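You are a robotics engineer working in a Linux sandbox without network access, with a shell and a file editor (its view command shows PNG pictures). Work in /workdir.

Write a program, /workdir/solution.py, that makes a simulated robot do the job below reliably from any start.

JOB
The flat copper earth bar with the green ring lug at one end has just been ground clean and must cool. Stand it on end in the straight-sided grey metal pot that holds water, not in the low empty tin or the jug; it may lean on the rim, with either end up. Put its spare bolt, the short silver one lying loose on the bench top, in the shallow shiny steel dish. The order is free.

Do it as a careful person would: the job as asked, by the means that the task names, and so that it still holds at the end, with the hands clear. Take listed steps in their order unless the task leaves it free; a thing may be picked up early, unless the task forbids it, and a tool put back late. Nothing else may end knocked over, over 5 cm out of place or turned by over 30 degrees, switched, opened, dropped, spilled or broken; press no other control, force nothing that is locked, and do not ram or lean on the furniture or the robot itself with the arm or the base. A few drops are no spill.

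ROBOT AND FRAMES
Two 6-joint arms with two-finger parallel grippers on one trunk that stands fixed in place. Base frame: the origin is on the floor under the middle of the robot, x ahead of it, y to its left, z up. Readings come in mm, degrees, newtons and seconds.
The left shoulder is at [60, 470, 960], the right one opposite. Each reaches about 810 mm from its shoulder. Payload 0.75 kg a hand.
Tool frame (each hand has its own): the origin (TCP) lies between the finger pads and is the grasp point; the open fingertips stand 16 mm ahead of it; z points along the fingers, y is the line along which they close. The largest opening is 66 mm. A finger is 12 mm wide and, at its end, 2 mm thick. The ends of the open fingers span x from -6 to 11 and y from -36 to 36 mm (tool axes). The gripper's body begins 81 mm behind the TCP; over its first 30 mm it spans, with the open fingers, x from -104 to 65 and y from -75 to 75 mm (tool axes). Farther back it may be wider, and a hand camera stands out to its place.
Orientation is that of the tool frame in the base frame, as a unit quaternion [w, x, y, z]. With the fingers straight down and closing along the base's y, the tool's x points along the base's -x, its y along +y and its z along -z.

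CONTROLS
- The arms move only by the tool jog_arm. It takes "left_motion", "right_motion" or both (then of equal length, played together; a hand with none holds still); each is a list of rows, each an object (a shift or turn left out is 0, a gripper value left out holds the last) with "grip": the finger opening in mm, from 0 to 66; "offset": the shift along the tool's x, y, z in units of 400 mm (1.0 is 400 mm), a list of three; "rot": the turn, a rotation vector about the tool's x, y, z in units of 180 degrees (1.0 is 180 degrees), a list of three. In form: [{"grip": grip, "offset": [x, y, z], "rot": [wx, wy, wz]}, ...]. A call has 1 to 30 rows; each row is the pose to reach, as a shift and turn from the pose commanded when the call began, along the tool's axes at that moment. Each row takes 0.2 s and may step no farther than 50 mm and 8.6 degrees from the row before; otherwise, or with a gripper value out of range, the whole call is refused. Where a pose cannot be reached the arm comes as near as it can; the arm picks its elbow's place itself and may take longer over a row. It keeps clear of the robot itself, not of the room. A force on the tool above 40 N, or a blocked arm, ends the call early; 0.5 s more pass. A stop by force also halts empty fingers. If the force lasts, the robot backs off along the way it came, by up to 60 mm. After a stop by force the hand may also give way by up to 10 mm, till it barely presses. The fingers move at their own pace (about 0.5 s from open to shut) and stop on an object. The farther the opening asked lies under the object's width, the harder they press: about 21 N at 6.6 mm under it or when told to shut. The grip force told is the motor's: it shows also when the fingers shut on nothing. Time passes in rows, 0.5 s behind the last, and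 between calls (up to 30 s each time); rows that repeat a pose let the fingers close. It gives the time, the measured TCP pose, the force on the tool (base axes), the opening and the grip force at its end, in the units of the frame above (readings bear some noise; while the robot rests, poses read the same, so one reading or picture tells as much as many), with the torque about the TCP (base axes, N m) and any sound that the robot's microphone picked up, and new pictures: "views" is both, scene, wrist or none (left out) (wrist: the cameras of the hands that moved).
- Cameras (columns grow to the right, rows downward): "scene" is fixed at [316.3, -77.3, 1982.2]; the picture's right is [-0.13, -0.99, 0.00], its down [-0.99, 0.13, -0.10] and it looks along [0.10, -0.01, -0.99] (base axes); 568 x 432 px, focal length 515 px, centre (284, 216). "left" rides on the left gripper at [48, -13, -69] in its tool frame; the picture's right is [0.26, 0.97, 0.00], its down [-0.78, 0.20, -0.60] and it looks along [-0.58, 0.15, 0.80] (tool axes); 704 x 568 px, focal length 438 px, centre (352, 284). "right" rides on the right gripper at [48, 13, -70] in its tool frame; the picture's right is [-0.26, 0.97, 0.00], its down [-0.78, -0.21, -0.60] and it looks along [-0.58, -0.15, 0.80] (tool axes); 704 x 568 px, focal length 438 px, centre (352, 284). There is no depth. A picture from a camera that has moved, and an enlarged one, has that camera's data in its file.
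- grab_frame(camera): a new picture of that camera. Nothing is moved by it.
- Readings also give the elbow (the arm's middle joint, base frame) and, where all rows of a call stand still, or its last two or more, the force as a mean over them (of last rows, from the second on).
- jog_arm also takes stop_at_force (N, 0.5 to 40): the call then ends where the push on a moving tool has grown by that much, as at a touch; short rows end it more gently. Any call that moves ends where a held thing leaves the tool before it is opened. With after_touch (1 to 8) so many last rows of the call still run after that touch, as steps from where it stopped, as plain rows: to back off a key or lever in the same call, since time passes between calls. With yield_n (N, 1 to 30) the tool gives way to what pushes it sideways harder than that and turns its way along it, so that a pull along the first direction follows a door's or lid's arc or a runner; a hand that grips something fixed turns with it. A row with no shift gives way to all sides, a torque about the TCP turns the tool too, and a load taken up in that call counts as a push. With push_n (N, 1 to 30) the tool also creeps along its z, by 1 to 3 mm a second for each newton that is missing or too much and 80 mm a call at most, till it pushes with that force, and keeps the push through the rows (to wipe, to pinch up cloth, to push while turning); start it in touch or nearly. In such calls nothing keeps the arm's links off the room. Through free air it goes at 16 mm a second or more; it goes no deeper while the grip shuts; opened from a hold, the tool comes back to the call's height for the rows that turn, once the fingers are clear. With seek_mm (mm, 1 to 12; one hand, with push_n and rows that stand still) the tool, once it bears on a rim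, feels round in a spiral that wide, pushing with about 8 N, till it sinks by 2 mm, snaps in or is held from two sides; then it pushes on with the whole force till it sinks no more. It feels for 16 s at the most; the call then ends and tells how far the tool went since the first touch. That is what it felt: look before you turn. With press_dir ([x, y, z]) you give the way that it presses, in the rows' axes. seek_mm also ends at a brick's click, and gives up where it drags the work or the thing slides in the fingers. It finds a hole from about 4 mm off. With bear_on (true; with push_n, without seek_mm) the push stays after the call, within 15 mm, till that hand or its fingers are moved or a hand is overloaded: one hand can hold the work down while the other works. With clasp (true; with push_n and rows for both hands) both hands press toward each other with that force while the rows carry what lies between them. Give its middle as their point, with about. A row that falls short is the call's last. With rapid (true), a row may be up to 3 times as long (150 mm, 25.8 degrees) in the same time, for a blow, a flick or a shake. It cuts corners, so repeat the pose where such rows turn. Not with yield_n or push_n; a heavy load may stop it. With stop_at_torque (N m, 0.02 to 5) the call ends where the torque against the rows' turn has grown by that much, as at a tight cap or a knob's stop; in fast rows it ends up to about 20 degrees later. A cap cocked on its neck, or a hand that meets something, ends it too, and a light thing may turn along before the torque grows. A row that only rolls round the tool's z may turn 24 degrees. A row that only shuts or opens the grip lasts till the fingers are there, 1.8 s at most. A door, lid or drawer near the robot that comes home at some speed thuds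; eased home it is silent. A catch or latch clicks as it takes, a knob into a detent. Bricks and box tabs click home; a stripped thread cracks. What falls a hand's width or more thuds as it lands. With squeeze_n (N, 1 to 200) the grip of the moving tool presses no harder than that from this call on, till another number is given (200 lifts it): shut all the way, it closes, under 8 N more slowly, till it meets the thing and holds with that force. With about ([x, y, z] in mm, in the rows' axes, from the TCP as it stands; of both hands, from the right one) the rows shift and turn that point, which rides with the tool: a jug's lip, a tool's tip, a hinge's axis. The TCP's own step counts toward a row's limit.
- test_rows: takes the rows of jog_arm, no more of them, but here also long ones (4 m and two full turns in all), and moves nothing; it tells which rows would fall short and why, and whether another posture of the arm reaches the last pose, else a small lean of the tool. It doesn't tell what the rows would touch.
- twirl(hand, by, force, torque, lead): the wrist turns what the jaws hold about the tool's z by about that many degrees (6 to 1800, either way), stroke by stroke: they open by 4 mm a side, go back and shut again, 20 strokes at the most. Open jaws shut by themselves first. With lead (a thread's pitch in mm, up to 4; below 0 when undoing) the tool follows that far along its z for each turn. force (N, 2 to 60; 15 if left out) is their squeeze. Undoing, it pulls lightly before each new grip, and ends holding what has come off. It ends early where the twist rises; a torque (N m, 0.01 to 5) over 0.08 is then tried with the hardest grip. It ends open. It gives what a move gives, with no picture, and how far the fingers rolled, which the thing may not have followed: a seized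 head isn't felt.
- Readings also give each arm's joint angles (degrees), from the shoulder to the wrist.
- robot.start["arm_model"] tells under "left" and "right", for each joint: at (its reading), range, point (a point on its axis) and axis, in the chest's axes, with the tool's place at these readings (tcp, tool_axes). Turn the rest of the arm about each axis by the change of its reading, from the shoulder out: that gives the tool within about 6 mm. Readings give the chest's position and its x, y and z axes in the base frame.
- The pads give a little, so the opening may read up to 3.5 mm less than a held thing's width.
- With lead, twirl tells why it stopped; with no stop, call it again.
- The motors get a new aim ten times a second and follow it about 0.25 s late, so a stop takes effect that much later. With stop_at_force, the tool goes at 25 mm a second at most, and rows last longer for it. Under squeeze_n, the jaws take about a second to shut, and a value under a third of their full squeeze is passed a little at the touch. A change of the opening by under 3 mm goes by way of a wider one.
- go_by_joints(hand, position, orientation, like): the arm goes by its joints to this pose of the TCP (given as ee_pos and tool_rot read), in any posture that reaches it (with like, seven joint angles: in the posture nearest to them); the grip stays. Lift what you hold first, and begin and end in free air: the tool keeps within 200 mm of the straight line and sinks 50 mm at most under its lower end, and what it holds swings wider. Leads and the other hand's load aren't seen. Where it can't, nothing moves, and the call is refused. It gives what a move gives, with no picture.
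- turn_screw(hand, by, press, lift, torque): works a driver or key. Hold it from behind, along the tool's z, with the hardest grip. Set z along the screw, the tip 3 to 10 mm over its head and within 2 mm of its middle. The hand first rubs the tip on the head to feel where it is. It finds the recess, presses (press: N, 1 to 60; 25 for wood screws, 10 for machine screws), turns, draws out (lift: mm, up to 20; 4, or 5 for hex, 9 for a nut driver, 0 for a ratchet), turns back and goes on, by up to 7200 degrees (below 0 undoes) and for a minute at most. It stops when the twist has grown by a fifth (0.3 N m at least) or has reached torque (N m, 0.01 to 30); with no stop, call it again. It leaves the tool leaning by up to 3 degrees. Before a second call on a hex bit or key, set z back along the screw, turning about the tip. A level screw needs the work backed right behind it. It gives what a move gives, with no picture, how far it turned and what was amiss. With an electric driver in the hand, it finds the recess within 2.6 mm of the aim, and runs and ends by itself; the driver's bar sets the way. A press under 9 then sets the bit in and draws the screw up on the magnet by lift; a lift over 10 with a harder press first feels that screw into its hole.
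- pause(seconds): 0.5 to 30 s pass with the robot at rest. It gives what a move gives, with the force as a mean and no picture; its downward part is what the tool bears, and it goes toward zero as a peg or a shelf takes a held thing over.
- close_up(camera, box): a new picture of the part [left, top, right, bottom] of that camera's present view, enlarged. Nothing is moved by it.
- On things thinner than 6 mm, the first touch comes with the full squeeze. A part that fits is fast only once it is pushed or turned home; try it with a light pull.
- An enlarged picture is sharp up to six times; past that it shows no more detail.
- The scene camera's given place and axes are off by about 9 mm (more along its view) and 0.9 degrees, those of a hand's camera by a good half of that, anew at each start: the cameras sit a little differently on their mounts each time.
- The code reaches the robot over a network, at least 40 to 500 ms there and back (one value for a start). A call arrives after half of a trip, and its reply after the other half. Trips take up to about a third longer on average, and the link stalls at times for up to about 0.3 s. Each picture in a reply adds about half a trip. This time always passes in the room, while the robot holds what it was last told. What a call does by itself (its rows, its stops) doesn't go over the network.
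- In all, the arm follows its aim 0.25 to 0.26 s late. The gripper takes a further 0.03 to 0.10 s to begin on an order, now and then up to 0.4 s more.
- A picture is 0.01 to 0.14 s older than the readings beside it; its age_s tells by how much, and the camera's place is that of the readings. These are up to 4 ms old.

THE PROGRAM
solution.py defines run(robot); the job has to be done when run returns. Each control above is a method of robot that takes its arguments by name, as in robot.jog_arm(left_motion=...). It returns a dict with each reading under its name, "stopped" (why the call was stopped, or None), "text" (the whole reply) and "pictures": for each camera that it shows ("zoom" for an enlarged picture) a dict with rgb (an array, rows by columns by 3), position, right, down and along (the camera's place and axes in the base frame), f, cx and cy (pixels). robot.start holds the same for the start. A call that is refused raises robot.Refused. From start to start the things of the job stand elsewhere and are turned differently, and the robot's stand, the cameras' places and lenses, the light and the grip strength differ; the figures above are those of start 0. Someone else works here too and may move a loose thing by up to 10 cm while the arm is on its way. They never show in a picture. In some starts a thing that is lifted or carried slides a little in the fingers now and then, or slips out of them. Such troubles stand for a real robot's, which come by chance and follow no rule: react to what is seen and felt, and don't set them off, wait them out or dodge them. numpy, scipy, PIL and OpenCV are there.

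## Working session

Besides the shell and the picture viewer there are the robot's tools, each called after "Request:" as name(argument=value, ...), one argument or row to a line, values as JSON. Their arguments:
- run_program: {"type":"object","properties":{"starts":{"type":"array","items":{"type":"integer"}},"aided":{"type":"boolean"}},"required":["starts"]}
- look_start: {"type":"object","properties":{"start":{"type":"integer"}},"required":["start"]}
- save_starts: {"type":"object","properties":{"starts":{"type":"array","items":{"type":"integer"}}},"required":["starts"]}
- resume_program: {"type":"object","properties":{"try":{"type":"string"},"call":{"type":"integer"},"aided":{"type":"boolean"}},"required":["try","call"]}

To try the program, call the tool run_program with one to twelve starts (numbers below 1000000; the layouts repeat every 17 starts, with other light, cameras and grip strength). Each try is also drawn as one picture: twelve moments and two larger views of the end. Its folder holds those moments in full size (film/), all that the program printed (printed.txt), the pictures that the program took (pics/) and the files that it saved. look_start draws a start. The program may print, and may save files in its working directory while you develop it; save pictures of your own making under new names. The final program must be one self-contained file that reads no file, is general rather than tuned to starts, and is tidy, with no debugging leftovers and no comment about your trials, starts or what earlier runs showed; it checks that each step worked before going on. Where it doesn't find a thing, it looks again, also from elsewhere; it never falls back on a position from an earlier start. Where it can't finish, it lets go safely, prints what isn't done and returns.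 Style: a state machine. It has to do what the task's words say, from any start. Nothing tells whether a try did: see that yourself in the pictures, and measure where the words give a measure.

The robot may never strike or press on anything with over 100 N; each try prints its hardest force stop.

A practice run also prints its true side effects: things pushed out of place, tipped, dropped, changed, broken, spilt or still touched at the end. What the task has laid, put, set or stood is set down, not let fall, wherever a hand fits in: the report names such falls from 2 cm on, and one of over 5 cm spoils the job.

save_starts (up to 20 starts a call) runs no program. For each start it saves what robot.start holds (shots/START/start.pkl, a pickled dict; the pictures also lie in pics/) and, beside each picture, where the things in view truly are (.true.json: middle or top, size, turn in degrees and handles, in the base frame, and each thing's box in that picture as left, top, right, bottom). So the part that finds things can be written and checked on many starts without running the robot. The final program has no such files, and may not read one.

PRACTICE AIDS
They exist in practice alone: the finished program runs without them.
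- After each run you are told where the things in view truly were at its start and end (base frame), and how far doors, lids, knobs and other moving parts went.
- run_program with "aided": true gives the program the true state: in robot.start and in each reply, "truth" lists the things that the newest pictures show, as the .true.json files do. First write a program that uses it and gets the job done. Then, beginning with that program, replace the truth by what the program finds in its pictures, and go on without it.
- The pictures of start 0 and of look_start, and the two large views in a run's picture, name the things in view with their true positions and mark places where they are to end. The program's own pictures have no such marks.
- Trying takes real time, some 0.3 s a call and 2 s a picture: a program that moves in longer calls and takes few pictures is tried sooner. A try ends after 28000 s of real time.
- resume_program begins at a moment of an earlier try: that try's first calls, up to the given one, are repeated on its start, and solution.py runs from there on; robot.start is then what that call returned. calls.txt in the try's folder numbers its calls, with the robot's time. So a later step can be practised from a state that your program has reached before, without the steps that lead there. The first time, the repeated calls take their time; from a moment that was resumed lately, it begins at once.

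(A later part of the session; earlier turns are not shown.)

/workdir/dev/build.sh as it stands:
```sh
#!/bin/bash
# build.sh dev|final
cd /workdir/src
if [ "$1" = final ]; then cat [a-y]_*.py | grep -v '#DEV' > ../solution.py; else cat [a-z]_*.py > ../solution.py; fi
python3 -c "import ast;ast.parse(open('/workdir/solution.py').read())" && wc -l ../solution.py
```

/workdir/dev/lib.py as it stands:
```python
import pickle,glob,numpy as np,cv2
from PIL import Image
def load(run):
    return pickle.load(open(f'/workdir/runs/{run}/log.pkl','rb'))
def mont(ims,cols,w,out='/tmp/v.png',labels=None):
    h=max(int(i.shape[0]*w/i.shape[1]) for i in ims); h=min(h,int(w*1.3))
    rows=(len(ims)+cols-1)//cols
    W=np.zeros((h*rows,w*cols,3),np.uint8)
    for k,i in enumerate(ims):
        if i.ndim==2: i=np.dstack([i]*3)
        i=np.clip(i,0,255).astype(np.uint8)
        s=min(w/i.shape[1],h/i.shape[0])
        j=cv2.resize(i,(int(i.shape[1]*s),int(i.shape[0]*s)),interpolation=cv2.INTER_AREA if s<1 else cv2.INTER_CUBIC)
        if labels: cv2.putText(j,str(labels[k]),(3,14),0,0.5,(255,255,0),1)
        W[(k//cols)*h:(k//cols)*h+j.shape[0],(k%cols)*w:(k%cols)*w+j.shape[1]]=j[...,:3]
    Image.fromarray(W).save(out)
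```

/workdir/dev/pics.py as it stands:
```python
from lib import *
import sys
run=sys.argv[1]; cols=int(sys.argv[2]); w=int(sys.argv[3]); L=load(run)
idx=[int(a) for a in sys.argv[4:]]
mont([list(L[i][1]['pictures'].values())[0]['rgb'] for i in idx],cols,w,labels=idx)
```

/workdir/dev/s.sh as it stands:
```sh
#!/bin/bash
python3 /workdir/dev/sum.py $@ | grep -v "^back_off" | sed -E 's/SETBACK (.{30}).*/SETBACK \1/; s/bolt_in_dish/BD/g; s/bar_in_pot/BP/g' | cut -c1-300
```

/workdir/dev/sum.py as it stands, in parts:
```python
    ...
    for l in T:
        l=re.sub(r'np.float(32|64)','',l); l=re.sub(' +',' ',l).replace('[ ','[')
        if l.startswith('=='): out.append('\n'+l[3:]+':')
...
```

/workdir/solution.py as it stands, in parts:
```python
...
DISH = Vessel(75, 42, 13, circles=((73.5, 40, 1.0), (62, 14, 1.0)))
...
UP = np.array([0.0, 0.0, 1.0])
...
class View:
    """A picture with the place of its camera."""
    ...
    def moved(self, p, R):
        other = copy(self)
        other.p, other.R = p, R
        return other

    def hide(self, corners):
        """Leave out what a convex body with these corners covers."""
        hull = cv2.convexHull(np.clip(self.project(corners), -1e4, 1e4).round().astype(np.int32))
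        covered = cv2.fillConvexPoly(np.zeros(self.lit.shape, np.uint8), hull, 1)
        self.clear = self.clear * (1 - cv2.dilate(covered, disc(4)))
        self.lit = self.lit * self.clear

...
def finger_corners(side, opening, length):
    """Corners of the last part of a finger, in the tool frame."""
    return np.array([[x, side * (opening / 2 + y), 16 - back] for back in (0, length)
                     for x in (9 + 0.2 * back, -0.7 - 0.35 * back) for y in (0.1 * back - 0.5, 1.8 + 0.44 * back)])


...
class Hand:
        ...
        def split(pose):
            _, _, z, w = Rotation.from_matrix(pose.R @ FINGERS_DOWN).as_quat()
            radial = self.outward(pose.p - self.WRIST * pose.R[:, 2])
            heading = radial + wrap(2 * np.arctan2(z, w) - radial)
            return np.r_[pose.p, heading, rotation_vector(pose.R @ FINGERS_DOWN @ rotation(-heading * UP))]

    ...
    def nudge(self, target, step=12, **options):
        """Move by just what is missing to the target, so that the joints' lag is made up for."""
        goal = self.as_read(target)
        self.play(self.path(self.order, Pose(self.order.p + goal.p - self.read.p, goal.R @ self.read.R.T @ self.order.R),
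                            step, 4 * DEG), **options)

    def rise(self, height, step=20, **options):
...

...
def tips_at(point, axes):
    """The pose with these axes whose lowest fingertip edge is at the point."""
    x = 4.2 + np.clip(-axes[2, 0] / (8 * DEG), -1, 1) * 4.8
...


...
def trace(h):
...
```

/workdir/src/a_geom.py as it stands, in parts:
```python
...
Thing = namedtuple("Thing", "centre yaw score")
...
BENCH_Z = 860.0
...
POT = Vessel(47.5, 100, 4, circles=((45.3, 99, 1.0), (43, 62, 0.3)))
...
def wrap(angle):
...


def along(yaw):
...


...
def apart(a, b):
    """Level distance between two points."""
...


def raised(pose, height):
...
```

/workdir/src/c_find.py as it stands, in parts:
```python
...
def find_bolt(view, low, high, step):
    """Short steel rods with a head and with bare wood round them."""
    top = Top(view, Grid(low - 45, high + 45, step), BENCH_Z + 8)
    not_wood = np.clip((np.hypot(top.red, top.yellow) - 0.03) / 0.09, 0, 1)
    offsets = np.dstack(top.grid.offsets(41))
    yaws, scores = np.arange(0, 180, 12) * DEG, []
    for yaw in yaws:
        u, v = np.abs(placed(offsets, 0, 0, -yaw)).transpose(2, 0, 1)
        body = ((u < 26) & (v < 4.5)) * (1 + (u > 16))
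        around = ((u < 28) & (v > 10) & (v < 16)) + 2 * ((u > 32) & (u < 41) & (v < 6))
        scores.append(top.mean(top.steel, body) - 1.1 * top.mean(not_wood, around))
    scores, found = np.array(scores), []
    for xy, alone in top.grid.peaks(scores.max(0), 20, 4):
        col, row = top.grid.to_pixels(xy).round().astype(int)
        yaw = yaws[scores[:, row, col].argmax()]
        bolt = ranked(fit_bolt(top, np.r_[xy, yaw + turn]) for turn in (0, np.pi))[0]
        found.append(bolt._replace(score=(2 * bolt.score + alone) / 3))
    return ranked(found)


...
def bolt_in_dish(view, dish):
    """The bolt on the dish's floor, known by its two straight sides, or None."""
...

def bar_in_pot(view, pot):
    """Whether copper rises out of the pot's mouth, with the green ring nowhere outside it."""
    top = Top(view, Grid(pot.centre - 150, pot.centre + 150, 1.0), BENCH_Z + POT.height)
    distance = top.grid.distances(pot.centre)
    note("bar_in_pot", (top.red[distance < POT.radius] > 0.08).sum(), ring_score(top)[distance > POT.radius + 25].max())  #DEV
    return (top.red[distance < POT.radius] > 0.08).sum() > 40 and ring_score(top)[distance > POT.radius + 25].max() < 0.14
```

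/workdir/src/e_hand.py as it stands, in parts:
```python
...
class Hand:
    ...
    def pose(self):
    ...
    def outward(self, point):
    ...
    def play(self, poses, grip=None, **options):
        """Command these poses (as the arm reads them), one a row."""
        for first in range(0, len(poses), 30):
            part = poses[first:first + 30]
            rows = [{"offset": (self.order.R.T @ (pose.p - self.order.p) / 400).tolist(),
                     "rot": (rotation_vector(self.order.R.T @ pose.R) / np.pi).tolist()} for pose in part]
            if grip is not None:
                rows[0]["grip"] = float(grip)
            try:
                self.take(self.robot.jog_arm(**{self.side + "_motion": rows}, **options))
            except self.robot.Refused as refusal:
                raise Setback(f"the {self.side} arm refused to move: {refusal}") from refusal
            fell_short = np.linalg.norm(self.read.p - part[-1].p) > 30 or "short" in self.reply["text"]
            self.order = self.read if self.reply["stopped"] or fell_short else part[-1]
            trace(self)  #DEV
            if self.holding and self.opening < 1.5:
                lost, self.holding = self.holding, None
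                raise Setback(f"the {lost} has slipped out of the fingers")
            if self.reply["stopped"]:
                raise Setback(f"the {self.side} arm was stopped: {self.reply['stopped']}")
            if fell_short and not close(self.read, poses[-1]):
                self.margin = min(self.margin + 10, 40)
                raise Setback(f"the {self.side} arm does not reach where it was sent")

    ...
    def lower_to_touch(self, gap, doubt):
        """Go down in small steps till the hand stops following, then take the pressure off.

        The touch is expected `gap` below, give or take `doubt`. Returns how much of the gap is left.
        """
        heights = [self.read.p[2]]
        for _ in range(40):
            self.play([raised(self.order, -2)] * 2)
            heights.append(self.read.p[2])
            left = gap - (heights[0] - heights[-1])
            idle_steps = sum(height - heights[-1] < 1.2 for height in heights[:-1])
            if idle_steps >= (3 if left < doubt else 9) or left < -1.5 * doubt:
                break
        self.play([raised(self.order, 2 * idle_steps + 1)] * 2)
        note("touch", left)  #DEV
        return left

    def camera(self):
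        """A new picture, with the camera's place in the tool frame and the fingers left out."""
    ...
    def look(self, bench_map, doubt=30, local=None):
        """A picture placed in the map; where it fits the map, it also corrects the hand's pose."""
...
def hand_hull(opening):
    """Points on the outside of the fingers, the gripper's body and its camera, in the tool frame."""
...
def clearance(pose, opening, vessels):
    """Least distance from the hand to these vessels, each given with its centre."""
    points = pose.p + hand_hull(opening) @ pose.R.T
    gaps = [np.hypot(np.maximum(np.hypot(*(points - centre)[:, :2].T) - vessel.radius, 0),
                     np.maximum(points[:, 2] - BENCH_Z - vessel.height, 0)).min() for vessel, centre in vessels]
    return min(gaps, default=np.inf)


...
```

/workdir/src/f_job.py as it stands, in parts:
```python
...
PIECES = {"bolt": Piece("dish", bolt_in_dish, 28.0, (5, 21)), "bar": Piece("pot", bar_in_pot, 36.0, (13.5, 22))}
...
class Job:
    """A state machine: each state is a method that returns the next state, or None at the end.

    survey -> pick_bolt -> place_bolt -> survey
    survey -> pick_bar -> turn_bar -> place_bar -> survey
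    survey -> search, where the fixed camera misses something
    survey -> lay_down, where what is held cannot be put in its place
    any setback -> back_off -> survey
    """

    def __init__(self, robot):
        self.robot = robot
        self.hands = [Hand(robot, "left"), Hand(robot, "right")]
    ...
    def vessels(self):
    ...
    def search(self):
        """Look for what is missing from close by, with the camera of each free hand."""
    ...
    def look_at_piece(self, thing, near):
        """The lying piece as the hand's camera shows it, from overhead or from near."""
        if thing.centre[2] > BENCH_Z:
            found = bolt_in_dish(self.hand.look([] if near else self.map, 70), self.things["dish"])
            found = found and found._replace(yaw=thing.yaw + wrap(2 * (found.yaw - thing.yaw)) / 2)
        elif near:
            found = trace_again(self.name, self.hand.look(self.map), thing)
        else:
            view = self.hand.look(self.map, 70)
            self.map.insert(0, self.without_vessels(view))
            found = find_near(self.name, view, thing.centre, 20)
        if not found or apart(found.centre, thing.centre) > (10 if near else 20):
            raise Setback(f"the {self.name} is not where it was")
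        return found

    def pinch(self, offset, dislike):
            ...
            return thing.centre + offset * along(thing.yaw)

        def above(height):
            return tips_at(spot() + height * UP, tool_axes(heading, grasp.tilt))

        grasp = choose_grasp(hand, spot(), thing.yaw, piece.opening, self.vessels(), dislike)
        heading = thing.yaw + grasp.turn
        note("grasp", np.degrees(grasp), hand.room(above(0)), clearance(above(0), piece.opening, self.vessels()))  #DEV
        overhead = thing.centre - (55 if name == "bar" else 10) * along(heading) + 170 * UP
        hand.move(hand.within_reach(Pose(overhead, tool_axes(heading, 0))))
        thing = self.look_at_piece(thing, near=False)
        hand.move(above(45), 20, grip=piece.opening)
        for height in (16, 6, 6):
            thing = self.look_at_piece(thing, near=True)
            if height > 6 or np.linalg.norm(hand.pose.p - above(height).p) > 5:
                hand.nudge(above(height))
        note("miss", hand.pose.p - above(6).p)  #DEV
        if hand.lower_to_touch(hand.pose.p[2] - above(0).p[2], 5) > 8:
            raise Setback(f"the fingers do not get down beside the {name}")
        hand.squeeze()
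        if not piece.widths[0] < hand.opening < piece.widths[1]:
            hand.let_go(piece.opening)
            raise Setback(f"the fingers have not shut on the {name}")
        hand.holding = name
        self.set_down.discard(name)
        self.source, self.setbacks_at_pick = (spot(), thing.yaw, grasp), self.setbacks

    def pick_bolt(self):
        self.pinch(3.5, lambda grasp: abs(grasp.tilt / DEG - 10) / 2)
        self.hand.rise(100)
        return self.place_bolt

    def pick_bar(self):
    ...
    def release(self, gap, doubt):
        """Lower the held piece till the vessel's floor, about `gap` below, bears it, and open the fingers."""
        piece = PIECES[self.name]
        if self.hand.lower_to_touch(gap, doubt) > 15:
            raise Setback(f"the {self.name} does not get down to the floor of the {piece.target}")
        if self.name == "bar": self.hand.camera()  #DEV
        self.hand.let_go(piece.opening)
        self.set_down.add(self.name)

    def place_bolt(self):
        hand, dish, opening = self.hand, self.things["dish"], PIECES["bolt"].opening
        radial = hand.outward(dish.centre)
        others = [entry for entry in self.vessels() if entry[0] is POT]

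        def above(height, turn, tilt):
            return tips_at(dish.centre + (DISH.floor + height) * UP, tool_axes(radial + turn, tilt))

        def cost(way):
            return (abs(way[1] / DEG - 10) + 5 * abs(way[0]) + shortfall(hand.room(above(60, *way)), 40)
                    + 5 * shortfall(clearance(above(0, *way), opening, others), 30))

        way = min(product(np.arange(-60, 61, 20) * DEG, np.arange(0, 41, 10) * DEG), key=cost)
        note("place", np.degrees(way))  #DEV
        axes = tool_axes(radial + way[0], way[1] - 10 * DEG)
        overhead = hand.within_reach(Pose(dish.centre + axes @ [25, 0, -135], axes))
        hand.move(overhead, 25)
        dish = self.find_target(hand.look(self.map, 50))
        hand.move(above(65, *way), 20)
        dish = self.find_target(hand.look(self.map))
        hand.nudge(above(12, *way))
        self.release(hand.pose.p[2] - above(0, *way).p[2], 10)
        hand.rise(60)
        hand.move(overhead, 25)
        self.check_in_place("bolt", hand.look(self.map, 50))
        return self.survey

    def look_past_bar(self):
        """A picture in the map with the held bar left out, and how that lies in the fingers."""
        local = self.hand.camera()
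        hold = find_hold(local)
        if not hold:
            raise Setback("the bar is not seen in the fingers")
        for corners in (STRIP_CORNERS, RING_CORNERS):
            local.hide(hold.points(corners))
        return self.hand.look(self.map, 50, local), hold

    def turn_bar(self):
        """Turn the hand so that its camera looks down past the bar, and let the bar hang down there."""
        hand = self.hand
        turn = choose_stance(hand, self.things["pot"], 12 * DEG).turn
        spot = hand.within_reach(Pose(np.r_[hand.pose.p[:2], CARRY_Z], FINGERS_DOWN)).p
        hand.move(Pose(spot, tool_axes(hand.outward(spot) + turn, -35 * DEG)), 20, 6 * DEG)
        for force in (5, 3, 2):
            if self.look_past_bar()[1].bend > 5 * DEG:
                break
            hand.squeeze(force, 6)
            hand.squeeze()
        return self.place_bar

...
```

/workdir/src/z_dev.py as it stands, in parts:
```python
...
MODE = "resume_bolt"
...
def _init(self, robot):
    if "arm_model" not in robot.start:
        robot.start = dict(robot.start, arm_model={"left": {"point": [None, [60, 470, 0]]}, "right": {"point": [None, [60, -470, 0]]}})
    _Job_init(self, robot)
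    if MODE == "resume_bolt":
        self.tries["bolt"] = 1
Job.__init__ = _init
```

View /tmp/v.png

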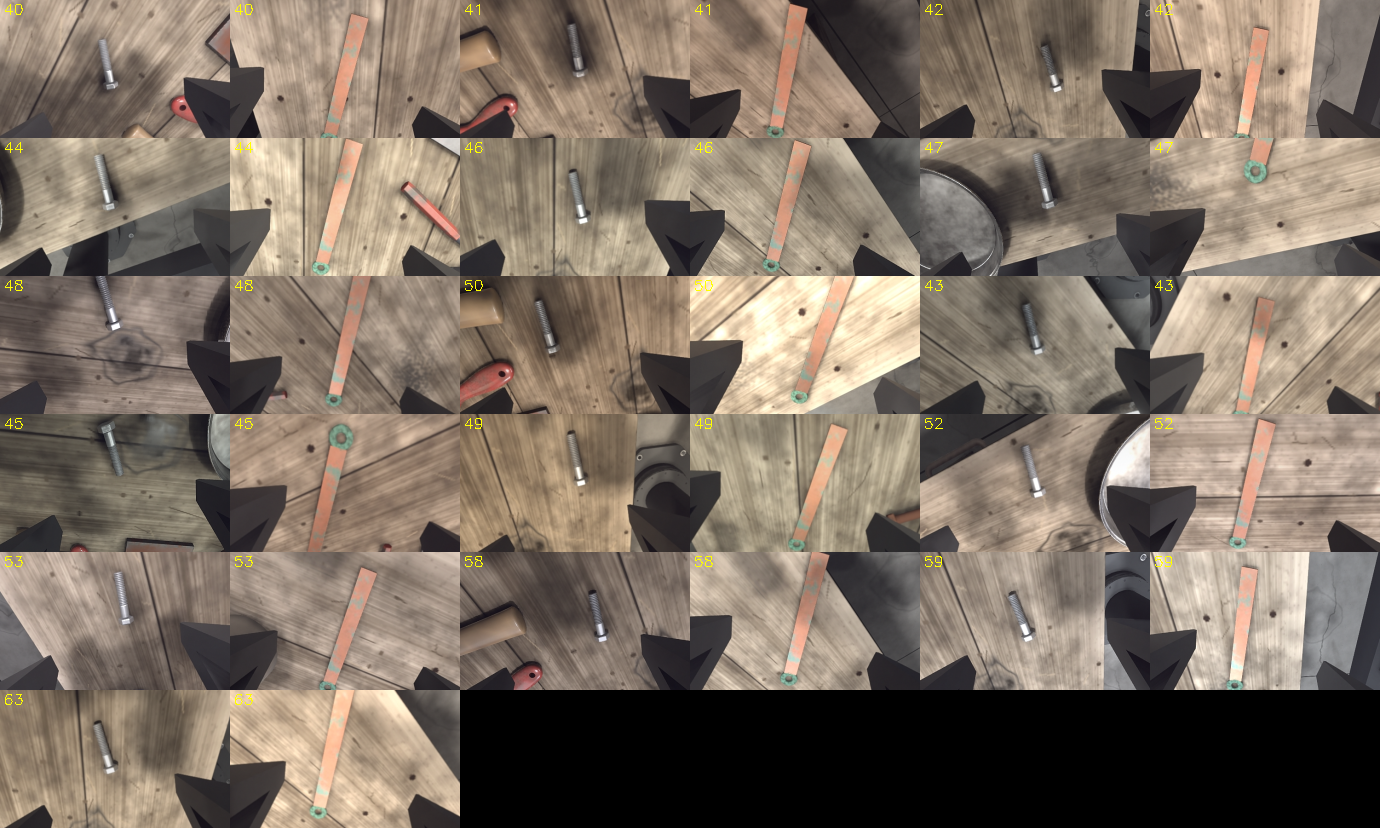

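```bash
cd /workdir; dev/s.sh 012 015 018 019 | grep -E "^(####|turn_bar|place_bar)" | sed -E 's/touch.*//' | tr '\n' ' ' | sed 's/####/\n/g' | cut -c1-260
```

```text
 012_start2 turn_bar: <112 1007> h13/28/10  place_bar: <112 1007> h13/28/11 place [160. 24.] <112 996> h15/28/10 pot=0.77 <106 942> h15/27/10 pot=0.77 <100 896> h17/29/10 pot=0.76  
 012_start34 turn_bar: <100 972> h23/8/7  place_bar: <100 972> h23/13/8 place [-130. 16.] <106 1012> h23/29/8 pot=0.8 <104 941> h23/30/8 pot=0.78 <101 894> h23/29/8 pot=0.76  
 012_start35 turn_bar: [81]!['left hand out of reach, approached as far as the arm can: row 6 (row 6: joint 5 at its end (1 is at the shou SETBACK the left arm refused to move:  turn_bar: <100 995> h25/29/10  place_bar: <100 995> h25/28/10 place [-160. 16.] <1
 012_start37 turn_bar: <97 987> h21/34/12  place_bar: <97 987> h21/21/12 place [-140. 16.] <100 997> h21/30/13 pot=0.72 <97 938> h21/31/13 pot=0.8 <94 888> h21/34/13 pot=0.7  
 012_start38 turn_bar: <108 990> h18/28/9  place_bar: <108 990> h18/28/9 place [130. 16.] <105 997> h19/28/9 pot=0.77 <104 950> h19/28/9 pot=0.77 <101 893> h22/30/8 pot=0.79  
 012_start39 turn_bar: <100 979> h22/29/8  place_bar: <100 979> h22/29/8 place [-130. 16.] <104 995> h23/29/8 pot=0.8 <103 946> h23/29/8 pot=0.8 <100 892> h23/30/7 pot=0.79  
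 015_start40 turn_bar: <117 1000> h7/30/10  place_bar: <117 1000> h7/31/10 place [-160. 20.] <111 1001> h7/30/10 pot=0.78 <102 943> h7/30/11 pot=0.74 <97 902> h7/31/11 pot=0.62  
 015_start41 turn_bar: [142]!['stops so far: 2, the hardest at 40 N'] <105 993> h18/35/8  place_bar: <105 993> h18/35/9 place [150. 16.] [147]!['stops so far: 2, the hardest at 40 N'] <106 991> h18/35/8 pot=0.74 [150]!['stops so far: 2, the hardest at 40 N'] <
 015_start42 turn_bar: [114]!['stops so far: 1, the hardest at 40 N'] <117 999> h9/27/9  place_bar: <117 999> h10/26/9 place [130. 16.] [119]!['stops so far: 1, the hardest at 40 N'] <106 999> h10/26/9 pot=0.75 [122]!['stops so far: 1, the hardest at 40 N'] <1
 015_start44 turn_bar: <106 992> h17/30/9  place_bar: <106 992> h17/31/9 place [-130. 16.] <106 993> h17/30/10 pot=0.82 <101 947> h17/31/10 pot=0.8 <95 896> h18/31/10 pot=0.75  
 015_start46 turn_bar: <113 998> h10/33/10  place_bar: <113 998> h10/32/10 place [160. 24.] <111 982> h14/30/9 pot=0.76 <104 935> h14/31/10 pot=0.77 <96 889> h16/31/9 pot=0.75  
 015_start47 turn_bar: <37 1020> h-13/23/-3 <84 961> h30/24/-4  place_bar: <84 962> h30/24/-4 place [-160. 16.] <74 982> h30/25/-4 pot=0.72 <78 938> h30/22/-4 pot=0.68 <84 895> h30/22/-4 pot=0.79  
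 015_start48 turn_bar: <114 999> h11/34/8  place_bar: <115 999> h11/34/8 place [150. 16.] <107 991> h11/33/8 pot=0.75 <100 943> h11/33/8 pot=0.75 <96 893> h12/34/8 pot=0.77  
 015_start50 turn_bar: <114 997> h10/34/9  place_bar: <114 997> h10/34/9 place [150. 20.] <105 976> h14/30/8 pot=0.8 <103 945> h14/29/8 pot=0.8 <96 898> h16/31/8 pot=0.54  
 018_start43 turn_bar: <108 999> h17/30/8  place_bar: <108 999> h17/31/8 place [-150. 16. 5.] 89 <107 1002> h17/31/7 pot=0.79 <99 942> h17/31/7 pot=0.79 <94 883> h18/32/7 pot=0.73  
 018_start45 turn_bar: <49 1003> h-7/25/-6 <64 982> h8/25/-6  place_bar: <64 982> h8/25/-6 place [-160. 16. 5.] 40 <75 991> h9/27/-6 pot=0.76 <80 937> h8/26/-6 pot=0.78 <86 882> h11/27/-7 pot=0.71  
 018_start49 turn_bar: <114 986> h10/28/10  place_bar: <114 986> h10/28/10 place [-160. 28. 20.] 60 <116 1000> h10/28/10 pot=0.75 <114 947> h10/28/10 pot=0.73 <105 890> h15/26/9 pot=0.61  
 018_start52 turn_bar: <119 1002> h5/28/11 <117 999> h7/28/11  place_bar: <117 1000> h7/28/11 place [-160. 28. 5.] 17 <118 1005> h7/28/10 pot=0.73 <105 945> h7/28/11 pot=0.72 <95 898> h8/29/10 pot=0.57  
 018_start53 turn_bar: <107 1008> h18/35/8  place_bar: <107 1008> h18/35/8 place [160. 20. 5.] 41 <110 998> h18/35/8 pot=0.78 <101 932> h18/35/8 pot=0.8 <94 886> h20/34/8 pot=0.78  
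 018_start58 turn_bar: <117 1001> h8/32/8  place_bar: <117 1001> h8/32/8 place [160. 20. 5.] 36 <110 1001> h8/32/8 pot=0.74 <101 937> h8/31/8 pot=0.76 <95 896> h9/32/9 pot=0.61  
 018_start59 turn_bar: <126 1013> h1/32/10 <92 985> h35/29/10  place_bar: <92 985> h35/29/10 place [130. 16. 5.] 172 <106 1002> h35/28/10 pot=0.43 <100 944> h28/29/14 pot=0.42 <95 890> h27/30/9 pot=0.77  
 018_start63 turn_bar: <111 991> h12/27/10  place_bar: <111 992> h12/27/10 place [160. 24. 5.] 34 <113 999> h12/25/10 pot=0.72 <103 941> h13/27/10 pot=0.75 <96 900> h14/28/9 pot=0.74  
 019_start45 turn_bar: <38 1027> h-18/30/-5 <62 991> h6/31/-6  place_bar: <62 991> h6/31/-6 place [-160. 16. 5.] 38 <79 986> h10/29/-6 pot=0.76 <80 939> h10/29/-6 pot=0.78 <86 877> h13/30/-7 pot=0.67  
```

```bash
cd /workdir; python3 - <<'E'
import re
def sub(f,a,b):
    s=open(f).read(); assert s.count(a)==1,(f,a,s.count(a)); open(f,'w').write(s.replace(a,b))
H,J='src/e_hand.py','src/f_job.py'
sub(H,'''fell_short = np.linalg.norm(self.read.p - part[-1].p) > 30 or "short" in self.reply["text"]''','''fell_short = "short" in self.reply["text"]''')
sub(H,'''        The touch is expected `gap` below, give or take `doubt`. Returns how much of the gap is left.
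''','''        The touch is expected `gap` below, give or take `doubt`. Returns whether the hand got about that far.
''')
sub(H,'''            if idle_steps >= (3 if left < doubt else 9) or left < -1.5 * doubt:
                break
''','''            pressing = self.reply[self.side + "_ft_force"][2] > 27
            if idle_steps >= (3 if left < doubt else 9) or pressing or left < -1.5 * doubt:
                break
''')
sub(H,'''        return left

''','''        return left < 1.6 * doubt

''')
sub(H,'''    """Least distance from the hand to these vessels, each given with its centre."""
    points = pose.p + hand_hull(opening) @ pose.R.T
    gaps = [np.hypot(np.maximum(np.hypot(*(points - centre)[:, :2].T) - vessel.radius, 0),
                     np.maximum(points[:, 2] - BENCH_Z - vessel.height, 0)).min() for vessel, centre in vessels]
    return min(gaps, default=np.inf)
''','''    """Least distance from the hand to the walls of these vessels, each given with its centre."""
    points, least = pose.p + hand_hull(opening) @ pose.R.T, np.inf
    for vessel, centre in vessels:
        beside = np.hypot(*(points - centre)[:, :2].T) - vessel.radius
        beside *= np.sign(apart(pose.p, centre) - vessel.radius)
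        over = points[:, 2] - BENCH_Z - vessel.height
        least = min(least, np.hypot(np.maximum(beside, 0), np.maximum(over, 0)).min())
    return least
''')
sub(J,'''        if hand.lower_to_touch(hand.pose.p[2] - above(0).p[2], 5) > 8:
''','''        if not hand.lower_to_touch(hand.pose.p[2] - above(0).p[2], 10 if lies_in_dish(thing) else 5):
''')
sub(J,'''        if self.hand.lower_to_touch(gap, doubt) > 15:
''','''        if not self.hand.lower_to_touch(gap, doubt):
''')
sub(J,'''        if thing.centre[2] > BENCH_Z:
            found = bolt_in_dish(self.hand.look([] if near else self.map, 70), self.things["dish"])
            found = found and found._replace(yaw=thing.yaw + wrap(2 * (found.yaw - thing.yaw)) / 2)
''','''        if lies_in_dish(thing):
            found = trace_in_dish(self.hand.look([] if near else self.map, 70), self.things["dish"], thing)
''')
sub(J,'(55 if name == "bar" else 10)','(68 if name == "bar" else 25)')
sub(J,'for force in (5, 3, 2):','for force in (7, 5, 3, 2):')
sub(J,'''        hand, dish, opening = self.hand, self.things["dish"], PIECES["bolt"].opening
        radial = hand.outward(dish.centre)
        others = [entry for entry in self.vessels() if entry[0] is POT]
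''','''        hand, dish = self.hand, self.things["dish"]
        radial = hand.outward(dish.centre)
''')
sub(J,'clearance(above(0, *way), opening, others)','clearance(above(0, *way), PIECES["bolt"].opening, self.vessels())')
sub('src/c_find.py','''def bar_in_pot(view, pot):''','''def lies_in_dish(thing):
    return thing.centre[2] > BENCH_Z


def trace_in_dish(view, dish, bolt):
    """The bolt in the dish, set right across its length by a view that may cut off its ends; or None."""
    found = bolt_in_dish(view, dish)
    if not found:
        return None
    yaw = bolt.yaw + wrap(2 * (found.yaw - bolt.yaw)) / 2
    return Thing(found.centre + ((bolt.centre - found.centre) @ along(yaw)) * along(yaw), yaw, found.score)


def bar_in_pot(view, pot):''')
sub('src/z_dev.py','''    if MODE == "resume_bolt":
''','''    if MODE == "resume_bolt":
        self.hands[1].order = raised(self.hands[1].order, 13.4)
''')
E
dev/build.sh dev
```

```text
1209 ../solution.py
```

Request:
resume_program(
  try="018_start45",
  call=24,
  aided=true,
)

```text
start 45: the program ran to its end; ended at 482 s after 210 calls; force stops 0; side effects: bolt was let fall 4 cm into its place; picture: runs/022_start45/film.png
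truly, at the start (base frame, mm): copper earth bar middle [433.0, 237.0, 862.0], turned 140.0 degrees; quench pot middle [379.0, 43.0, 910.0], turned 89.0 degrees; bolt middle [422.0, -375.0, 868.0], turned 22.0 degrees; steel parts dish middle [368.0, -223.0, 881.0], turned -127.0 degrees; stone cover middle [325.0, 667.0, 975.0], turned to 0.0 degrees (shut 0.0, open 85.0); plaited rope middle [471.0, 758.0, 971.0]; sanding block middle [575.0, -175.0, 875.0], turned -32.0 degrees; plaited rope middle [582.0, 684.0, 949.0]; plaited rope middle [500.0, 785.0, 986.0]; plaited rope middle [476.0, 804.0, 982.0]; steel base plate middle [610.0, -295.0, 865.0], turned -90.0 degrees; bit case lid middle [581.0, 763.0, 991.0], turned to -0.0 degrees (shut 0.0, open 110.0); upturned wooden box middle [509.0, 779.0, 910.0], turned -90.0 degrees; pliers handle middle [575.0, 779.0, 1004.0], turned to 0.0 degrees (shut 0.0, open 30.0); bit case middle [579.0, 763.0, 973.0], turned -82.0 degrees
truly, at the end (base frame, mm): copper earth bar middle [348.0, 66.0, 950.0], turned -38.0 degrees; quench pot middle [379.0, 43.0, 910.0], turned 89.0 degrees; bolt middle [368.0, -169.0, 896.0], turned 119.0 degrees; steel parts dish middle [367.0, -223.0, 881.0], turned -127.0 degrees; stone cover middle [325.0, 667.0, 975.0], turned to 0.0 degrees (shut 0.0, open 85.0); vice jaw middle [258.0, -685.0, 930.0], slid to 0.0 (shut 0.0, open 80.0); plaited rope middle [582.0, 684.0, 949.0]; upturned wooden box middle [509.0, 779.0, 910.0], turned -90.0 degrees
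truly, parts that move: stone cover turns from 0 (shut) to 85 (open) degrees: 0 at the start, 0 to 0 on the way, 0 at the end; bit case lid turns from 0 (shut) to 110 (open) degrees: -0 at the start, -0 to -0 on the way, -0 at the end; pliers handle turns from 0 (shut) to 30 (open) degrees: 0 at the start, 0 to 0 on the way, 0 at the end; vice jaw slides from 0 (shut) to 80 (open) mm: 0 at the start, 0 to 0 on the way, 0 at the end; vice screw bar turns from 0 (shut) to 200 (open) degrees: 0 at the start, 0 to 0 on the way, 0 at the end; grinder drawer slides from 0 (shut) to 320 (open) mm: 0 at the start, 0 to 0 on the way, 0 at the end; grinding wheel turns from 0 (shut) to 360 (open) degrees: 0 at the start, 0 to 0 on the way, 0 at the end; tool rest slides from 0 (shut) to 16 (open) mm: 0 at the start, 0 to 0 on the way, 0 at the end
pick_bolt: the bolt has slipped out of the fingers
back_off: the right arm was stopped: stopped in row 1 (right hand): the held thing left the tool; the commanded pose is now the measured one
pick_bolt: the bolt has slipped out of the fingers
pick_bolt: the bolt has slipped out of the fingers
back_off: the right arm was stopped: stopped in row 2 (right hand): the held thing left the tool; the commanded pose is now the measured one
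pick_bolt: the bolt is not where it was
search: the bolt cannot be found
pick_bar: the bar has slipped out of the fingers
pick_bolt: the bolt is not where it was
pick_bolt: the bolt is not where it was
pick_bolt: the bolt is not where it was
NOT DONE: the bolt is not seen in the dish.
The bar is in the pot.
```

```bash
cd /workdir; dev/s.sh 022; grep -E "^ +\[[0-9]+\] (r|pic)|==|touch|miss" runs/022_start45/trace.txt | sed -E 's/np.float(32|64)//g; s/ +/ /g; s/ q=\[[^]]*\]//' | cut -c1-130 | sed -n 6,44p
```

```text
#### 022_start45
survey: dish=0.65 BD 0.69 pot=0.78 bar=0.86 
pick_bolt: grasp [180. 10.] 109.46 22.21 BD 0.89 UNSURE BD 0.93 UNSURE BD 0.94 UNSURE BD 0.95 miss [0.6 -0.6 -0.7] touch 4.72 SETBACK the bolt has slipped out of th
survey: dish=0.65 BD 0.72 pot=0.78 bar=0.86 
pick_bolt: grasp [0. 20.] 109.68 17.89 BD 0.72 UNSURE BD 0.65 UNSURE BD 0.73 UNSURE BD 0.74 miss [0.4 0.3 1.8] touch 5.44 [49]!['stopped in row 6 (right hand): the held thing left the tool; the commanded pose is now the measured one'] SETBACK the bolt has slipped out of th
survey: dish=0.65 BD 0.72 pot=0.78 bar=0.86 
pick_bolt: grasp [0. 20.] 109.48 20.9 BD 0.7 UNSURE BD 0.66 UNSURE BD 0.71 UNSURE BD 0.7 miss [0.5 -1.1 0.9] touch 5.91 SETBACK the bolt has slipped out of th
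survey: dish=0.61 BD 0.42 pot=0.78 bar=0.86 
search: bolt=0.17 BD 0.0 bolt=0.76 BD 0.0 
pick_bolt: grasp [180. 10.] 94.3 222.32 bolt=0.34 SETBACK the bolt is not where it was 
survey: dish=0.61 BD 0.42 pot=0.78 bar=0.86 
search: bolt=0.15 BD 0.0 bolt=0.66 BD 0.0 bolt=0.33 BD 0.0 bolt=0.51 BD 0.0 bolt=0.52 BD 0.0 bolt=0.54 BD 0.0 bolt=0.46 BD 0.0 bolt=- BD 0.0 bolt=0.51 BD 0.35 bolt=0.56 BD 0.0 bolt=0.46 BD 0.42 bolt=0.52 BD 0.15 
survey: dish=0.61 BD 0.42 pot=0.78 bar=0.87 
pick_bar: grasp [180. -10.] 58.73 65.66 bar=0.84 a0.82 a0.82 a0.76 miss [3.2 -2.8 1.9] touch 3.69 [159]!['stopped in row 9 (left hand): the held thing left the tool; the commanded pose is now the measured one'] SETBACK the bar has slipped out of the
survey: dish=0.61 BD 0.41 pot=0.78 BP 0 0.0 bar=0.86 
pick_bar: grasp [180. -10.] 67.34 63.83 bar=0.84 a0.83 a0.83 a0.84 miss [0.2 0.8 -0.3] touch 3.23 
turn_bar: <53 999> h-3/25/-7 <54 998> h-2/24/-6 <54 998> h-2/24/-7 <54 999> h-1/24/-7 
place_bar: <54 999> h-1/24/-7 place [-160. 20. 5.] 32 <70 995> h-1/25/-7 pot=0.74 <79 936> h-1/24/-7 pot=0.75 <85 894> h0/24/-7 pot=0.64 touch 1.74 <86 865> miss [0.5 2.7 3.6] <85 864> BP 114 0.0 
survey: <85 864> dish=0.61 BD 0.42 pot=0.68 BP 282 0.0 
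pick_bolt: grasp [0. 10.] 140.02 0.0 <85 864> BD 0.38 SETBACK the bolt is not where it was 
survey: <85 864> dish=0.61 BD 0.42 pot=0.68 BP 279 0.01 
search: <85 864> bolt=0.16 BD 0.0 <85 864> bolt=0.72 BD 0.0 
pick_bolt: grasp [180. 10.] 93.94 219.9 <85 864> bolt=0.35 SETBACK the bolt is not where it was 
survey: <85 864> dish=0.61 BD 0.42 pot=0.69 BP 272 0.0 
pick_bolt: grasp [0. 10.] 140.95 0.0 <85 864> BD 0.42 SETBACK the bolt is not where it was 
survey: <85 864> dish=0.61 BD 0.42 pot=0.68 BP 284 0.0 cpu 164.39
 [5] pic ['zoom'] [('bolt', [384.0, -241.0, 881.0], 96.0, 60, [869.0, 894.0])]
== pick_bolt
 [6] r t=54 p=[ 388.1 -205. 1044.3] lag=[-0.6 -6.4 1.3] F=[-11.2, -10.4, -5.7] w=66.0 
 [7] pic ['right'] [('bolt', [384.0, -241.0, 881.0], 96.0, 60, [869.0, 894.0])]
 [9] r t=62 p=[ 392.9 -222.5 940.5] lag=[3.2 3.7 5.2] F=[1.4, 1.5, 6.3] w=27.6 
 [10] pic ['right'] [('bolt', [384.0, -241.0, 881.0], 96.0, 60, [869.0, 894.0])]
 [12] r t=68 p=[ 391.6 -227.3 906.9] lag=[5.8 2.7 4.9] F=[-0.3, 1.6, 6.0] w=27.6 
 [13] pic ['right'] [('bolt', [384.0, -241.0, 881.0], 96.0, 60, [869.0, 894.0])]
 [15] r t=73 p=[ 390.1 -226.6 896.8] lag=[7. 2.2 5.2] F=[2.6, 1.2, 6.1] w=27.6 
 [16] pic ['right'] [('bolt', [384.0, -241.0, 881.0], 96.0, 60, [869.0, 894.0])]
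miss [ 0.6 -0.6 -0.7]
 [18] r t=79 p=[ 389.1 -227. 895.1] lag=[6. 1.8 5.5] F=[3.0, 2.6, 13.4] w=27.6 
 [19] r t=80 p=[ 389.2 -227. 895. ] lag=[6.1 1.8 7.4] F=[-4.5, -5.1, 10.6] w=27.6 
 [20] r t=81 p=[ 389.2 -227. 895. ] lag=[6.1 1.8 9.4] F=[-1.1, -2.6, 14.9] w=27.6 
 [21] r t=82 p=[ 388.4 -227.3 894.9] lag=[5.3 1.5 2.3] F=[-7.3, -7.6, 0.2] w=27.6 
touch 4.72
 [22] r t=84 p=[ 388. -226.8 894.8] lag=[4.9 2. 2.2] F=[-3.7, -4.2, 2.0] w=8.4 
 [23] r t=86 p=[ 388.5 -226. 980.1] lag=[ 0.5 0.8 -14.7] F=[0.2, 1.1, -9.7] w=0.0 
== back_off
 [24] r t=87 p=[ 389.4 -225.5 983.1] lag=[0. 0. 0.] F=[5.3, 6.0, 5.5] w=0.0 ['stopped in row 1 (right hand): the held thing left t
== back_off
 [25] r t=88 p=[ 389.3 -225.5 1035.6] lag=[ -0.1 0. -14.4] F=[0.6, -0.8, -8.9] w=0.0 
== survey
 [26] r t=92 p=[ 288.1 -474.9 1156.4] lag=[ 3.2 -0.6 -7.4] F=[2.1, 1.4, -8.8] w=66.0 
 [27] pic ['scene'] [('bolt', [385.0, -205.0, 881.0], 100.0, 60, [869.0, 894.0])]
 [28] pic ['zoom'] [('bolt', [385.0, -205.0, 881.0], 100.0, 60, [869.0, 894.0])]
 [29] pic ['zoom'] [('bolt', [385.0, -205.0, 881.0], 100.0, 60, [869.0, 894.0])]
 [30] pic ['zoom'] [('bolt', [385.0, -205.0, 881.0], 100.0, 60, [869.0, 894.0])]
== pick_bolt
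 [31] r t=98 p=[ 390. -218.2 1044.4] lag=[-3.8 -4.9 1.4] F=[-12.6, -9.3, -5.3] w=66.0 
 [32] pic ['right'] [('bolt', [385.0, -205.0, 881.0], 100.0, 60, [869.0, 894.0])]
 [34] r t=103 p=[ 391. -181.4 942. ] lag=[0.5 0.5 5.9] F=[1.6, 2.2, 6.9] w=28.0 
 [35] pic ['right'] [('bolt', [385.0, -205.0, 881.0], 100.0, 60, [869.0, 894.0])]
 [37] r t=106 p=[ 392. -182. 906.3] lag=[-0.4 0.2 4.7] F=[-4.9, -1.7, 3.3] w=28.0 
 [38] pic ['right'] [('bolt', [385.0, -205.0, 881.0], 100.0, 60, [869.0, 894.0])]
 [40] r t=108 p=[ 392.7 -181.4 899.4] lag=[0.8 0.6 6.6] F=[2.4, 1.3, 5.6] w=28.0 
 [41] pic ['right'] [('bolt', [385.0, -205.0, 881.0], 100.0, 60, [869.0, 894.0])]
miss [0.4 0.3 1.8]
 [43] r t=112 p=[ 392.8 -181.2 896.9] lag=[0.9 0.8 6.1] F=[3.5, 0.6, 7.6] w=28.0 
```

```bash
cd /workdir; grep -n -E "pic|find bolt|== " runs/022_start45/trace.txt | sed -E 's/np.float(32|64)//g; s/ +/ /g' | sed -n '/== search/,$p' | head -9 | cut -c1-200;  grep -E "pic \['zoom" runs/022_start45/trace.txt | sed -n 9,10p | cut -c1-150
```

```text
139:== search
141: [82] pic ['left'] [('bolt', [368.0, -169.0, 896.0], 119.0, 68, [870.0, 922.0])]
144:find bolt [(array([386., 420.]), 273, 0.17)]
147: [85] pic ['left'] [('bolt', [368.0, -169.0, 896.0], 119.0, 68, [870.0, 922.0])]
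150:find bolt [(array([575., 368.]), 170, 0.76), (array([651., 347.]), 153, 0.35)]
153:== pick_bolt
156: [89] pic ['left'] [('bolt', [368.0, -169.0, 896.0], 119.0, 68, [870.0, 922.0])]
159:find bolt [(array([570., 359.]), 314, 0.34)]
161:== back_off
  [55] pic ['zoom'] [('bolt', [383.0, -208.0, 881.0], 98.0, 60, [869.0, 894.0])]
  [78] pic ['zoom'] [('bolt', [368.0, -169.0, 896.0], 119.0, 68, [870.0, 922.0])]
```

```bash
cd /workdir/dev; python3 pics.py 022_start45 3 450 78 85 89
```

```text
(no output)
```

View /tmp/v.png

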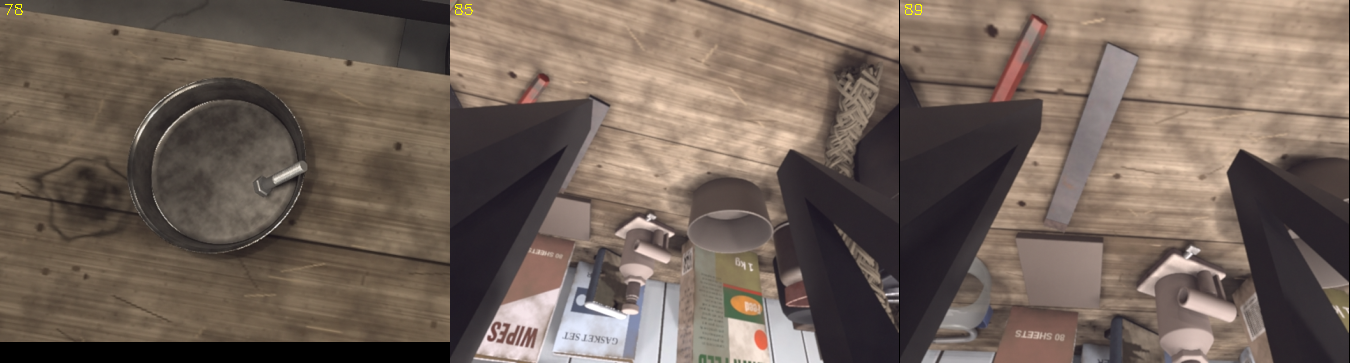

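```bash
cd /workdir; cp solution.py /tmp/old_sol.py; python3 - <<'E'
def sub(f,a,b):
    s=open(f).read(); assert s.count(a)==1,(f,a,s.count(a)); open(f,'w').write(s.replace(a,b))
J='src/f_job.py'
sub(J,'''        self.hand.rise(100)
        return self.place_bolt
''','''        if lies_in_dish(self.things["bolt"]):
            return self.centre_bolt
        self.hand.rise(100)
        return self.place_bolt
''')
sub(J,'''    def look_past_bar(self):''','''    def centre_bolt(self):
        """Lift a bolt that fell into the dish, and set it down in the middle."""
        hand = self.hand
        floor = tips_at(self.things["dish"].centre + DISH.floor * UP, hand.pose.R)
        hand.rise(35, 10)
        hand.nudge(raised(floor, 20))
        self.release(hand.pose.p[2] - floor.p[2], 10)
        hand.rise(100)
        return self.survey

    def look_past_bar(self):''')
sub(J,'''    survey -> pick_bolt -> place_bolt -> survey
''','''    survey -> pick_bolt -> place_bolt (or centre_bolt, if it had fallen into the dish) -> survey
''')
sub('src/c_find.py','''not_wood = np.clip((np.hypot(top.red, top.yellow) - 0.03) / 0.09, 0, 1)''','''not_wood = np.clip((np.hypot(top.red, top.yellow) - 0.03) / 0.09, ~top.seen, 1)''')
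E
dev/build.sh dev; cat dev/env.py; cat > dev/t_bolt2.py <<'E'
import sys,glob,re,pickle,numpy as np,importlib.util
def mod(p,n):
    sp=importlib.util.spec_from_file_location(n,p); m=importlib.util.module_from_spec(sp); sp.loader.exec_module(m); return m
A,B=mod('/tmp/old_sol.py','a'),mod('/workdir/solution.py','b')
def views(M,L,i):
    o=L[i][1]; side=list(o['pictures'])[0]; k=L[i+1][1]
    v=M.View(o['pictures'][side]).moved(k['lp'],k['lR'])
    for s in (-1,1): v.hide(M.finger_corners(s,o[side+'_grip_width'],65))
    return v.moved(k['p'],k['R'])
for d in sorted(glob.glob('/workdir/runs/01[58]_*'))+['/workdir/runs/022_start45']:
    T=open(d+'/trace.txt').read().split('\n'); L=pickle.load(open(d+'/log.pkl','rb')); out=[]
    for l in T:
        m=re.match(r" +\[(\d+)\] pic \['(\w+)",l)
        if m: i,cam=int(m[1]),m[2]
        m=re.match(r'find bolt \[\(array\(\[([^]]*)\]',l)
        if m and cam!='zoom':
            c=np.r_[np.array(m[1].split(','),float),860]
            r=[]
            for M in (A,B):
                f=M.find_bolt(views(M,L,i),c[:2]-20,c[:2]+20,0.8); r.append(round(float(f[0].score),2) if f else None)
            out.append(tuple(r))
    print(d[-11:],out)
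E
python3 dev/t_bolt2.py
```

```text
1221 ../solution.py
import sys,glob,json,time,pickle
sys.path.insert(0,'/workdir/dev')
from lib import *
note=lambda *a:None
exec(''.join(open(f).read() for f in sorted(glob.glob('/workdir/src/[a-y]_*.py'))))
np.set_printoptions(precision=1,suppress=True,linewidth=170)
LAY=pickle.load(open('/workdir/dev/layouts.pkl','rb'))
NAMES=dict(bar='copper earth bar',pot='quench pot',dish='steel parts dish',bolt='bolt')
def show(f,t):
    if f is None: return 'NONE'
    return '%s %.0f s=%.2f'%(f.centre[:2]-t['centre'][:2],(np.degrees(f.yaw)-t['yaw']+180)%360-180,f.score)
015_start40 [(0.96, 0.96)]
015_start41 [(0.83, 0.83), (0.9, 0.9)]
015_start42 [(0.91, 0.91), (0.91, 0.91), (0.91, 0.91)]
015_start44 [(0.94, 0.94)]
015_start46 [(0.97, 0.97)]
015_start47 [(0.95, 0.95)]
015_start48 [(0.85, 0.78)]
015_start50 [(0.95, 0.95), (0.92, 0.92)]
018_start43 [(0.94, 0.94), (0.94, 0.94)]
018_start45 [(0.92, 0.88)]
018_start49 [(0.95, 0.95), (0.93, 0.93), (0.93, 0.93)]
018_start52 [(0.96, 0.96)]
018_start53 [(0.97, 0.97), (0.93, 0.93), (0.95, 0.95)]
018_start58 [(0.92, 0.92)]
018_start59 [(0.92, 0.92)]
018_start63 [(0.95, 0.95)]
022_start45 [(0.17, 0.17), (0.77, 0.65), (0.34, 0.34), (0.15, 0.15), (0.65, 0.55), (0.34, 0.34), (0.51, 0.39), (0.55, 0.44), (0.54, 0.43), (0.5, 0.41), (0.52, 0.42), (0.57, 0.45), (0.51, 0.51), (0.51, 0.43), (0.16, 0.16), (0.73, 0.62), (0.35, 0.35)]
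```

Request:
resume_program(
  try="018_start45",
  call=24,
  aided=true,
)

```text
start 45: the program ran to its end; ended at 238 s after 102 calls; force stops 0; side effects: bolt was dropped, not set down; bolt was let fall 8 cm into its place; picture: runs/023_start45/film.png
truly, at the start (base frame, mm): copper earth bar middle [433.0, 237.0, 862.0], turned 140.0 degrees; quench pot middle [379.0, 43.0, 910.0], turned 89.0 degrees; bolt middle [422.0, -375.0, 868.0], turned 22.0 degrees; steel parts dish middle [368.0, -223.0, 881.0], turned -127.0 degrees; stone cover middle [325.0, 667.0, 975.0], turned to 0.0 degrees (shut 0.0, open 85.0); plaited rope middle [471.0, 758.0, 971.0]; sanding block middle [575.0, -175.0, 875.0], turned -32.0 degrees; plaited rope middle [582.0, 684.0, 949.0]; plaited rope middle [500.0, 785.0, 986.0]; plaited rope middle [476.0, 804.0, 982.0]; steel base plate middle [610.0, -295.0, 865.0], turned -90.0 degrees; bit case lid middle [581.0, 763.0, 991.0], turned to -0.0 degrees (shut 0.0, open 110.0); upturned wooden box middle [509.0, 779.0, 910.0], turned -90.0 degrees; pliers handle middle [575.0, 779.0, 1004.0], turned to 0.0 degrees (shut 0.0, open 30.0); bit case middle [579.0, 763.0, 973.0], turned -82.0 degrees
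truly, at the end (base frame, mm): copper earth bar middle [343.0, 59.0, 949.0], turned -3.0 degrees; quench pot middle [379.0, 43.0, 910.0], turned 89.0 degrees; bolt middle [372.0, -225.0, 881.0], turned 95.0 degrees; steel parts dish middle [368.0, -223.0, 881.0], turned -127.0 degrees; stone cover middle [325.0, 667.0, 975.0], turned to 0.0 degrees (shut 0.0, open 85.0); vice jaw middle [258.0, -685.0, 930.0], slid to 0.0 (shut 0.0, open 80.0); vice screw bar middle [183.0, -685.0, 906.0], turned to 0.0 degrees (shut 0.0, open 200.0); plaited rope middle [582.0, 684.0, 949.0]; upturned wooden box middle [509.0, 779.0, 910.0], turned -90.0 degrees
truly, parts that move: stone cover turns from 0 (shut) to 85 (open) degrees: 0 at the start, 0 to 0 on the way, 0 at the end; bit case lid turns from 0 (shut) to 110 (open) degrees: -0 at the start, -0 to -0 on the way, -0 at the end; pliers handle turns from 0 (shut) to 30 (open) degrees: 0 at the start, 0 to 0 on the way, 0 at the end; vice jaw slides from 0 (shut) to 80 (open) mm: 0 at the start, 0 to 0 on the way, 0 at the end; vice screw bar turns from 0 (shut) to 200 (open) degrees: 0 at the start, 0 to 0 on the way, 0 at the end; grinder drawer slides from 0 (shut) to 320 (open) mm: 0 at the start, 0 to 0 on the way, 0 at the end; jack release valve turns from 0 (shut) to 180 (open) degrees: 0 at the start, 0 to 0 on the way, 0 at the end; jack pump lever turns from -8 (shut) to 40 (open) degrees: -0 at the start, -0 to -0 on the way, -0 at the end
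The bolt is in the dish.
The bar is in the pot.
```

```bash
cd /workdir; python3 - <<'E'
import glob,re
for d in sorted(glob.glob('runs/0[12]*')):
    try: T=open(d+'/trace.txt').read().split('\n')
    except: continue
    ev=[];st=None;t0=None;prev=None
    for l in T:
        if l.startswith('=='): st=l[3:]
        m=re.search(r' ([lr]) t=(\d+) p=\[([^]]*)\].* w=([\d.]+)',l)
        if m:
            t,z,w=int(m[2]),float(m[3].split()[2]),float(m[4])
            if st and st.startswith('pick') and t0 is None and 5<w<22 and z<910: t0=t;z0=z;nm=st[5:]
            elif t0 is not None:
                if w<1.5: ev.append(f'{nm}:SLIP {st} t{prev[0]-t0}-{t-t0} z{prev[1]-z0:.0f}-{z-z0:.0f}'); t0=None
                elif w>25: ev.append(f'{nm}:ok({t-t0}s)'); t0=None
            prev=(t,z)
    if any('SLIP' in e for e in ev): print(d[5:],ev)
E
grep -A14 "== centre_bolt" runs/023_start45/trace.txt | sed -E 's/ +/ /g; s/ q=\[[^]]*\]//' | cut -c1-120 | head -5
```

```text
010_start2 ['bolt:SLIP pick_bolt t0-2 z0-85', 'bolt:ok(13s)', 'bar:ok(47s)']
015_start47 ['bolt:ok(22s)', 'bar:SLIP back_off t4-7 z54-246', 'bar:ok(54s)']
015_start50 ['bolt:ok(24s)', 'bar:SLIP pick_bar t1-4 z0-90', 'bar:ok(40s)']
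018_start45 ['bolt:SLIP place_bolt t2-4 z86-115', 'bar:ok(57s)']
018_start49 ['bolt:SLIP pick_bolt t0-2 z0-86', 'bolt:SLIP pick_bolt t0-2 z0-86', 'bolt:ok(24s)', 'bar:ok(44s)']
018_start53 ['bolt:SLIP pick_bolt t0-1 z0-84', 'bolt:SLIP pick_bolt t0-2 z0-82', 'bolt:ok(21s)', 'bar:ok(43s)']
018_start63 ['bolt:ok(22s)', 'bar:SLIP pick_bar t2-6 z0-164', 'bar:ok(45s)']
019_start45 ['bolt:SLIP pick_bolt t0-2 z0-86', 'bolt:ok(22s)', 'bar:ok(60s)']
022_start45 ['bolt:SLIP pick_bolt t0-2 z0-85', 'bolt:SLIP pick_bolt t0-3 z0-86', 'bolt:SLIP pick_bolt t0-2 z0-83', 'bar:SLIP pick_bar t2-4 z0-51', 'bar:ok(72s)']
== centre_bolt
 [23] r t=87 p=[ 388.5 -226.8 916.7] lag=[ -0.2 0.2 -13.6] F=[-0.3, 0.7, -10.1] w=8.0 
 [24] r t=88 p=[ 376.7 -215. 913.9] lag=[ 4.1 0.3 -10.1] F=[14.8, 11.9, -1.5] w=8.0 
 [25] r t=90 p=[ 376.4 -214.9 912.6] lag=[ 3.8 0.4 -9.4] F=[14.5, 10.6, -0.8] w=8.0 
 [26] r t=91 p=[ 376.5 -214.7 911.6] lag=[ 3.9 0.6 -8.4] F=[12.2, 9.9, -0.7] w=8.0 
```

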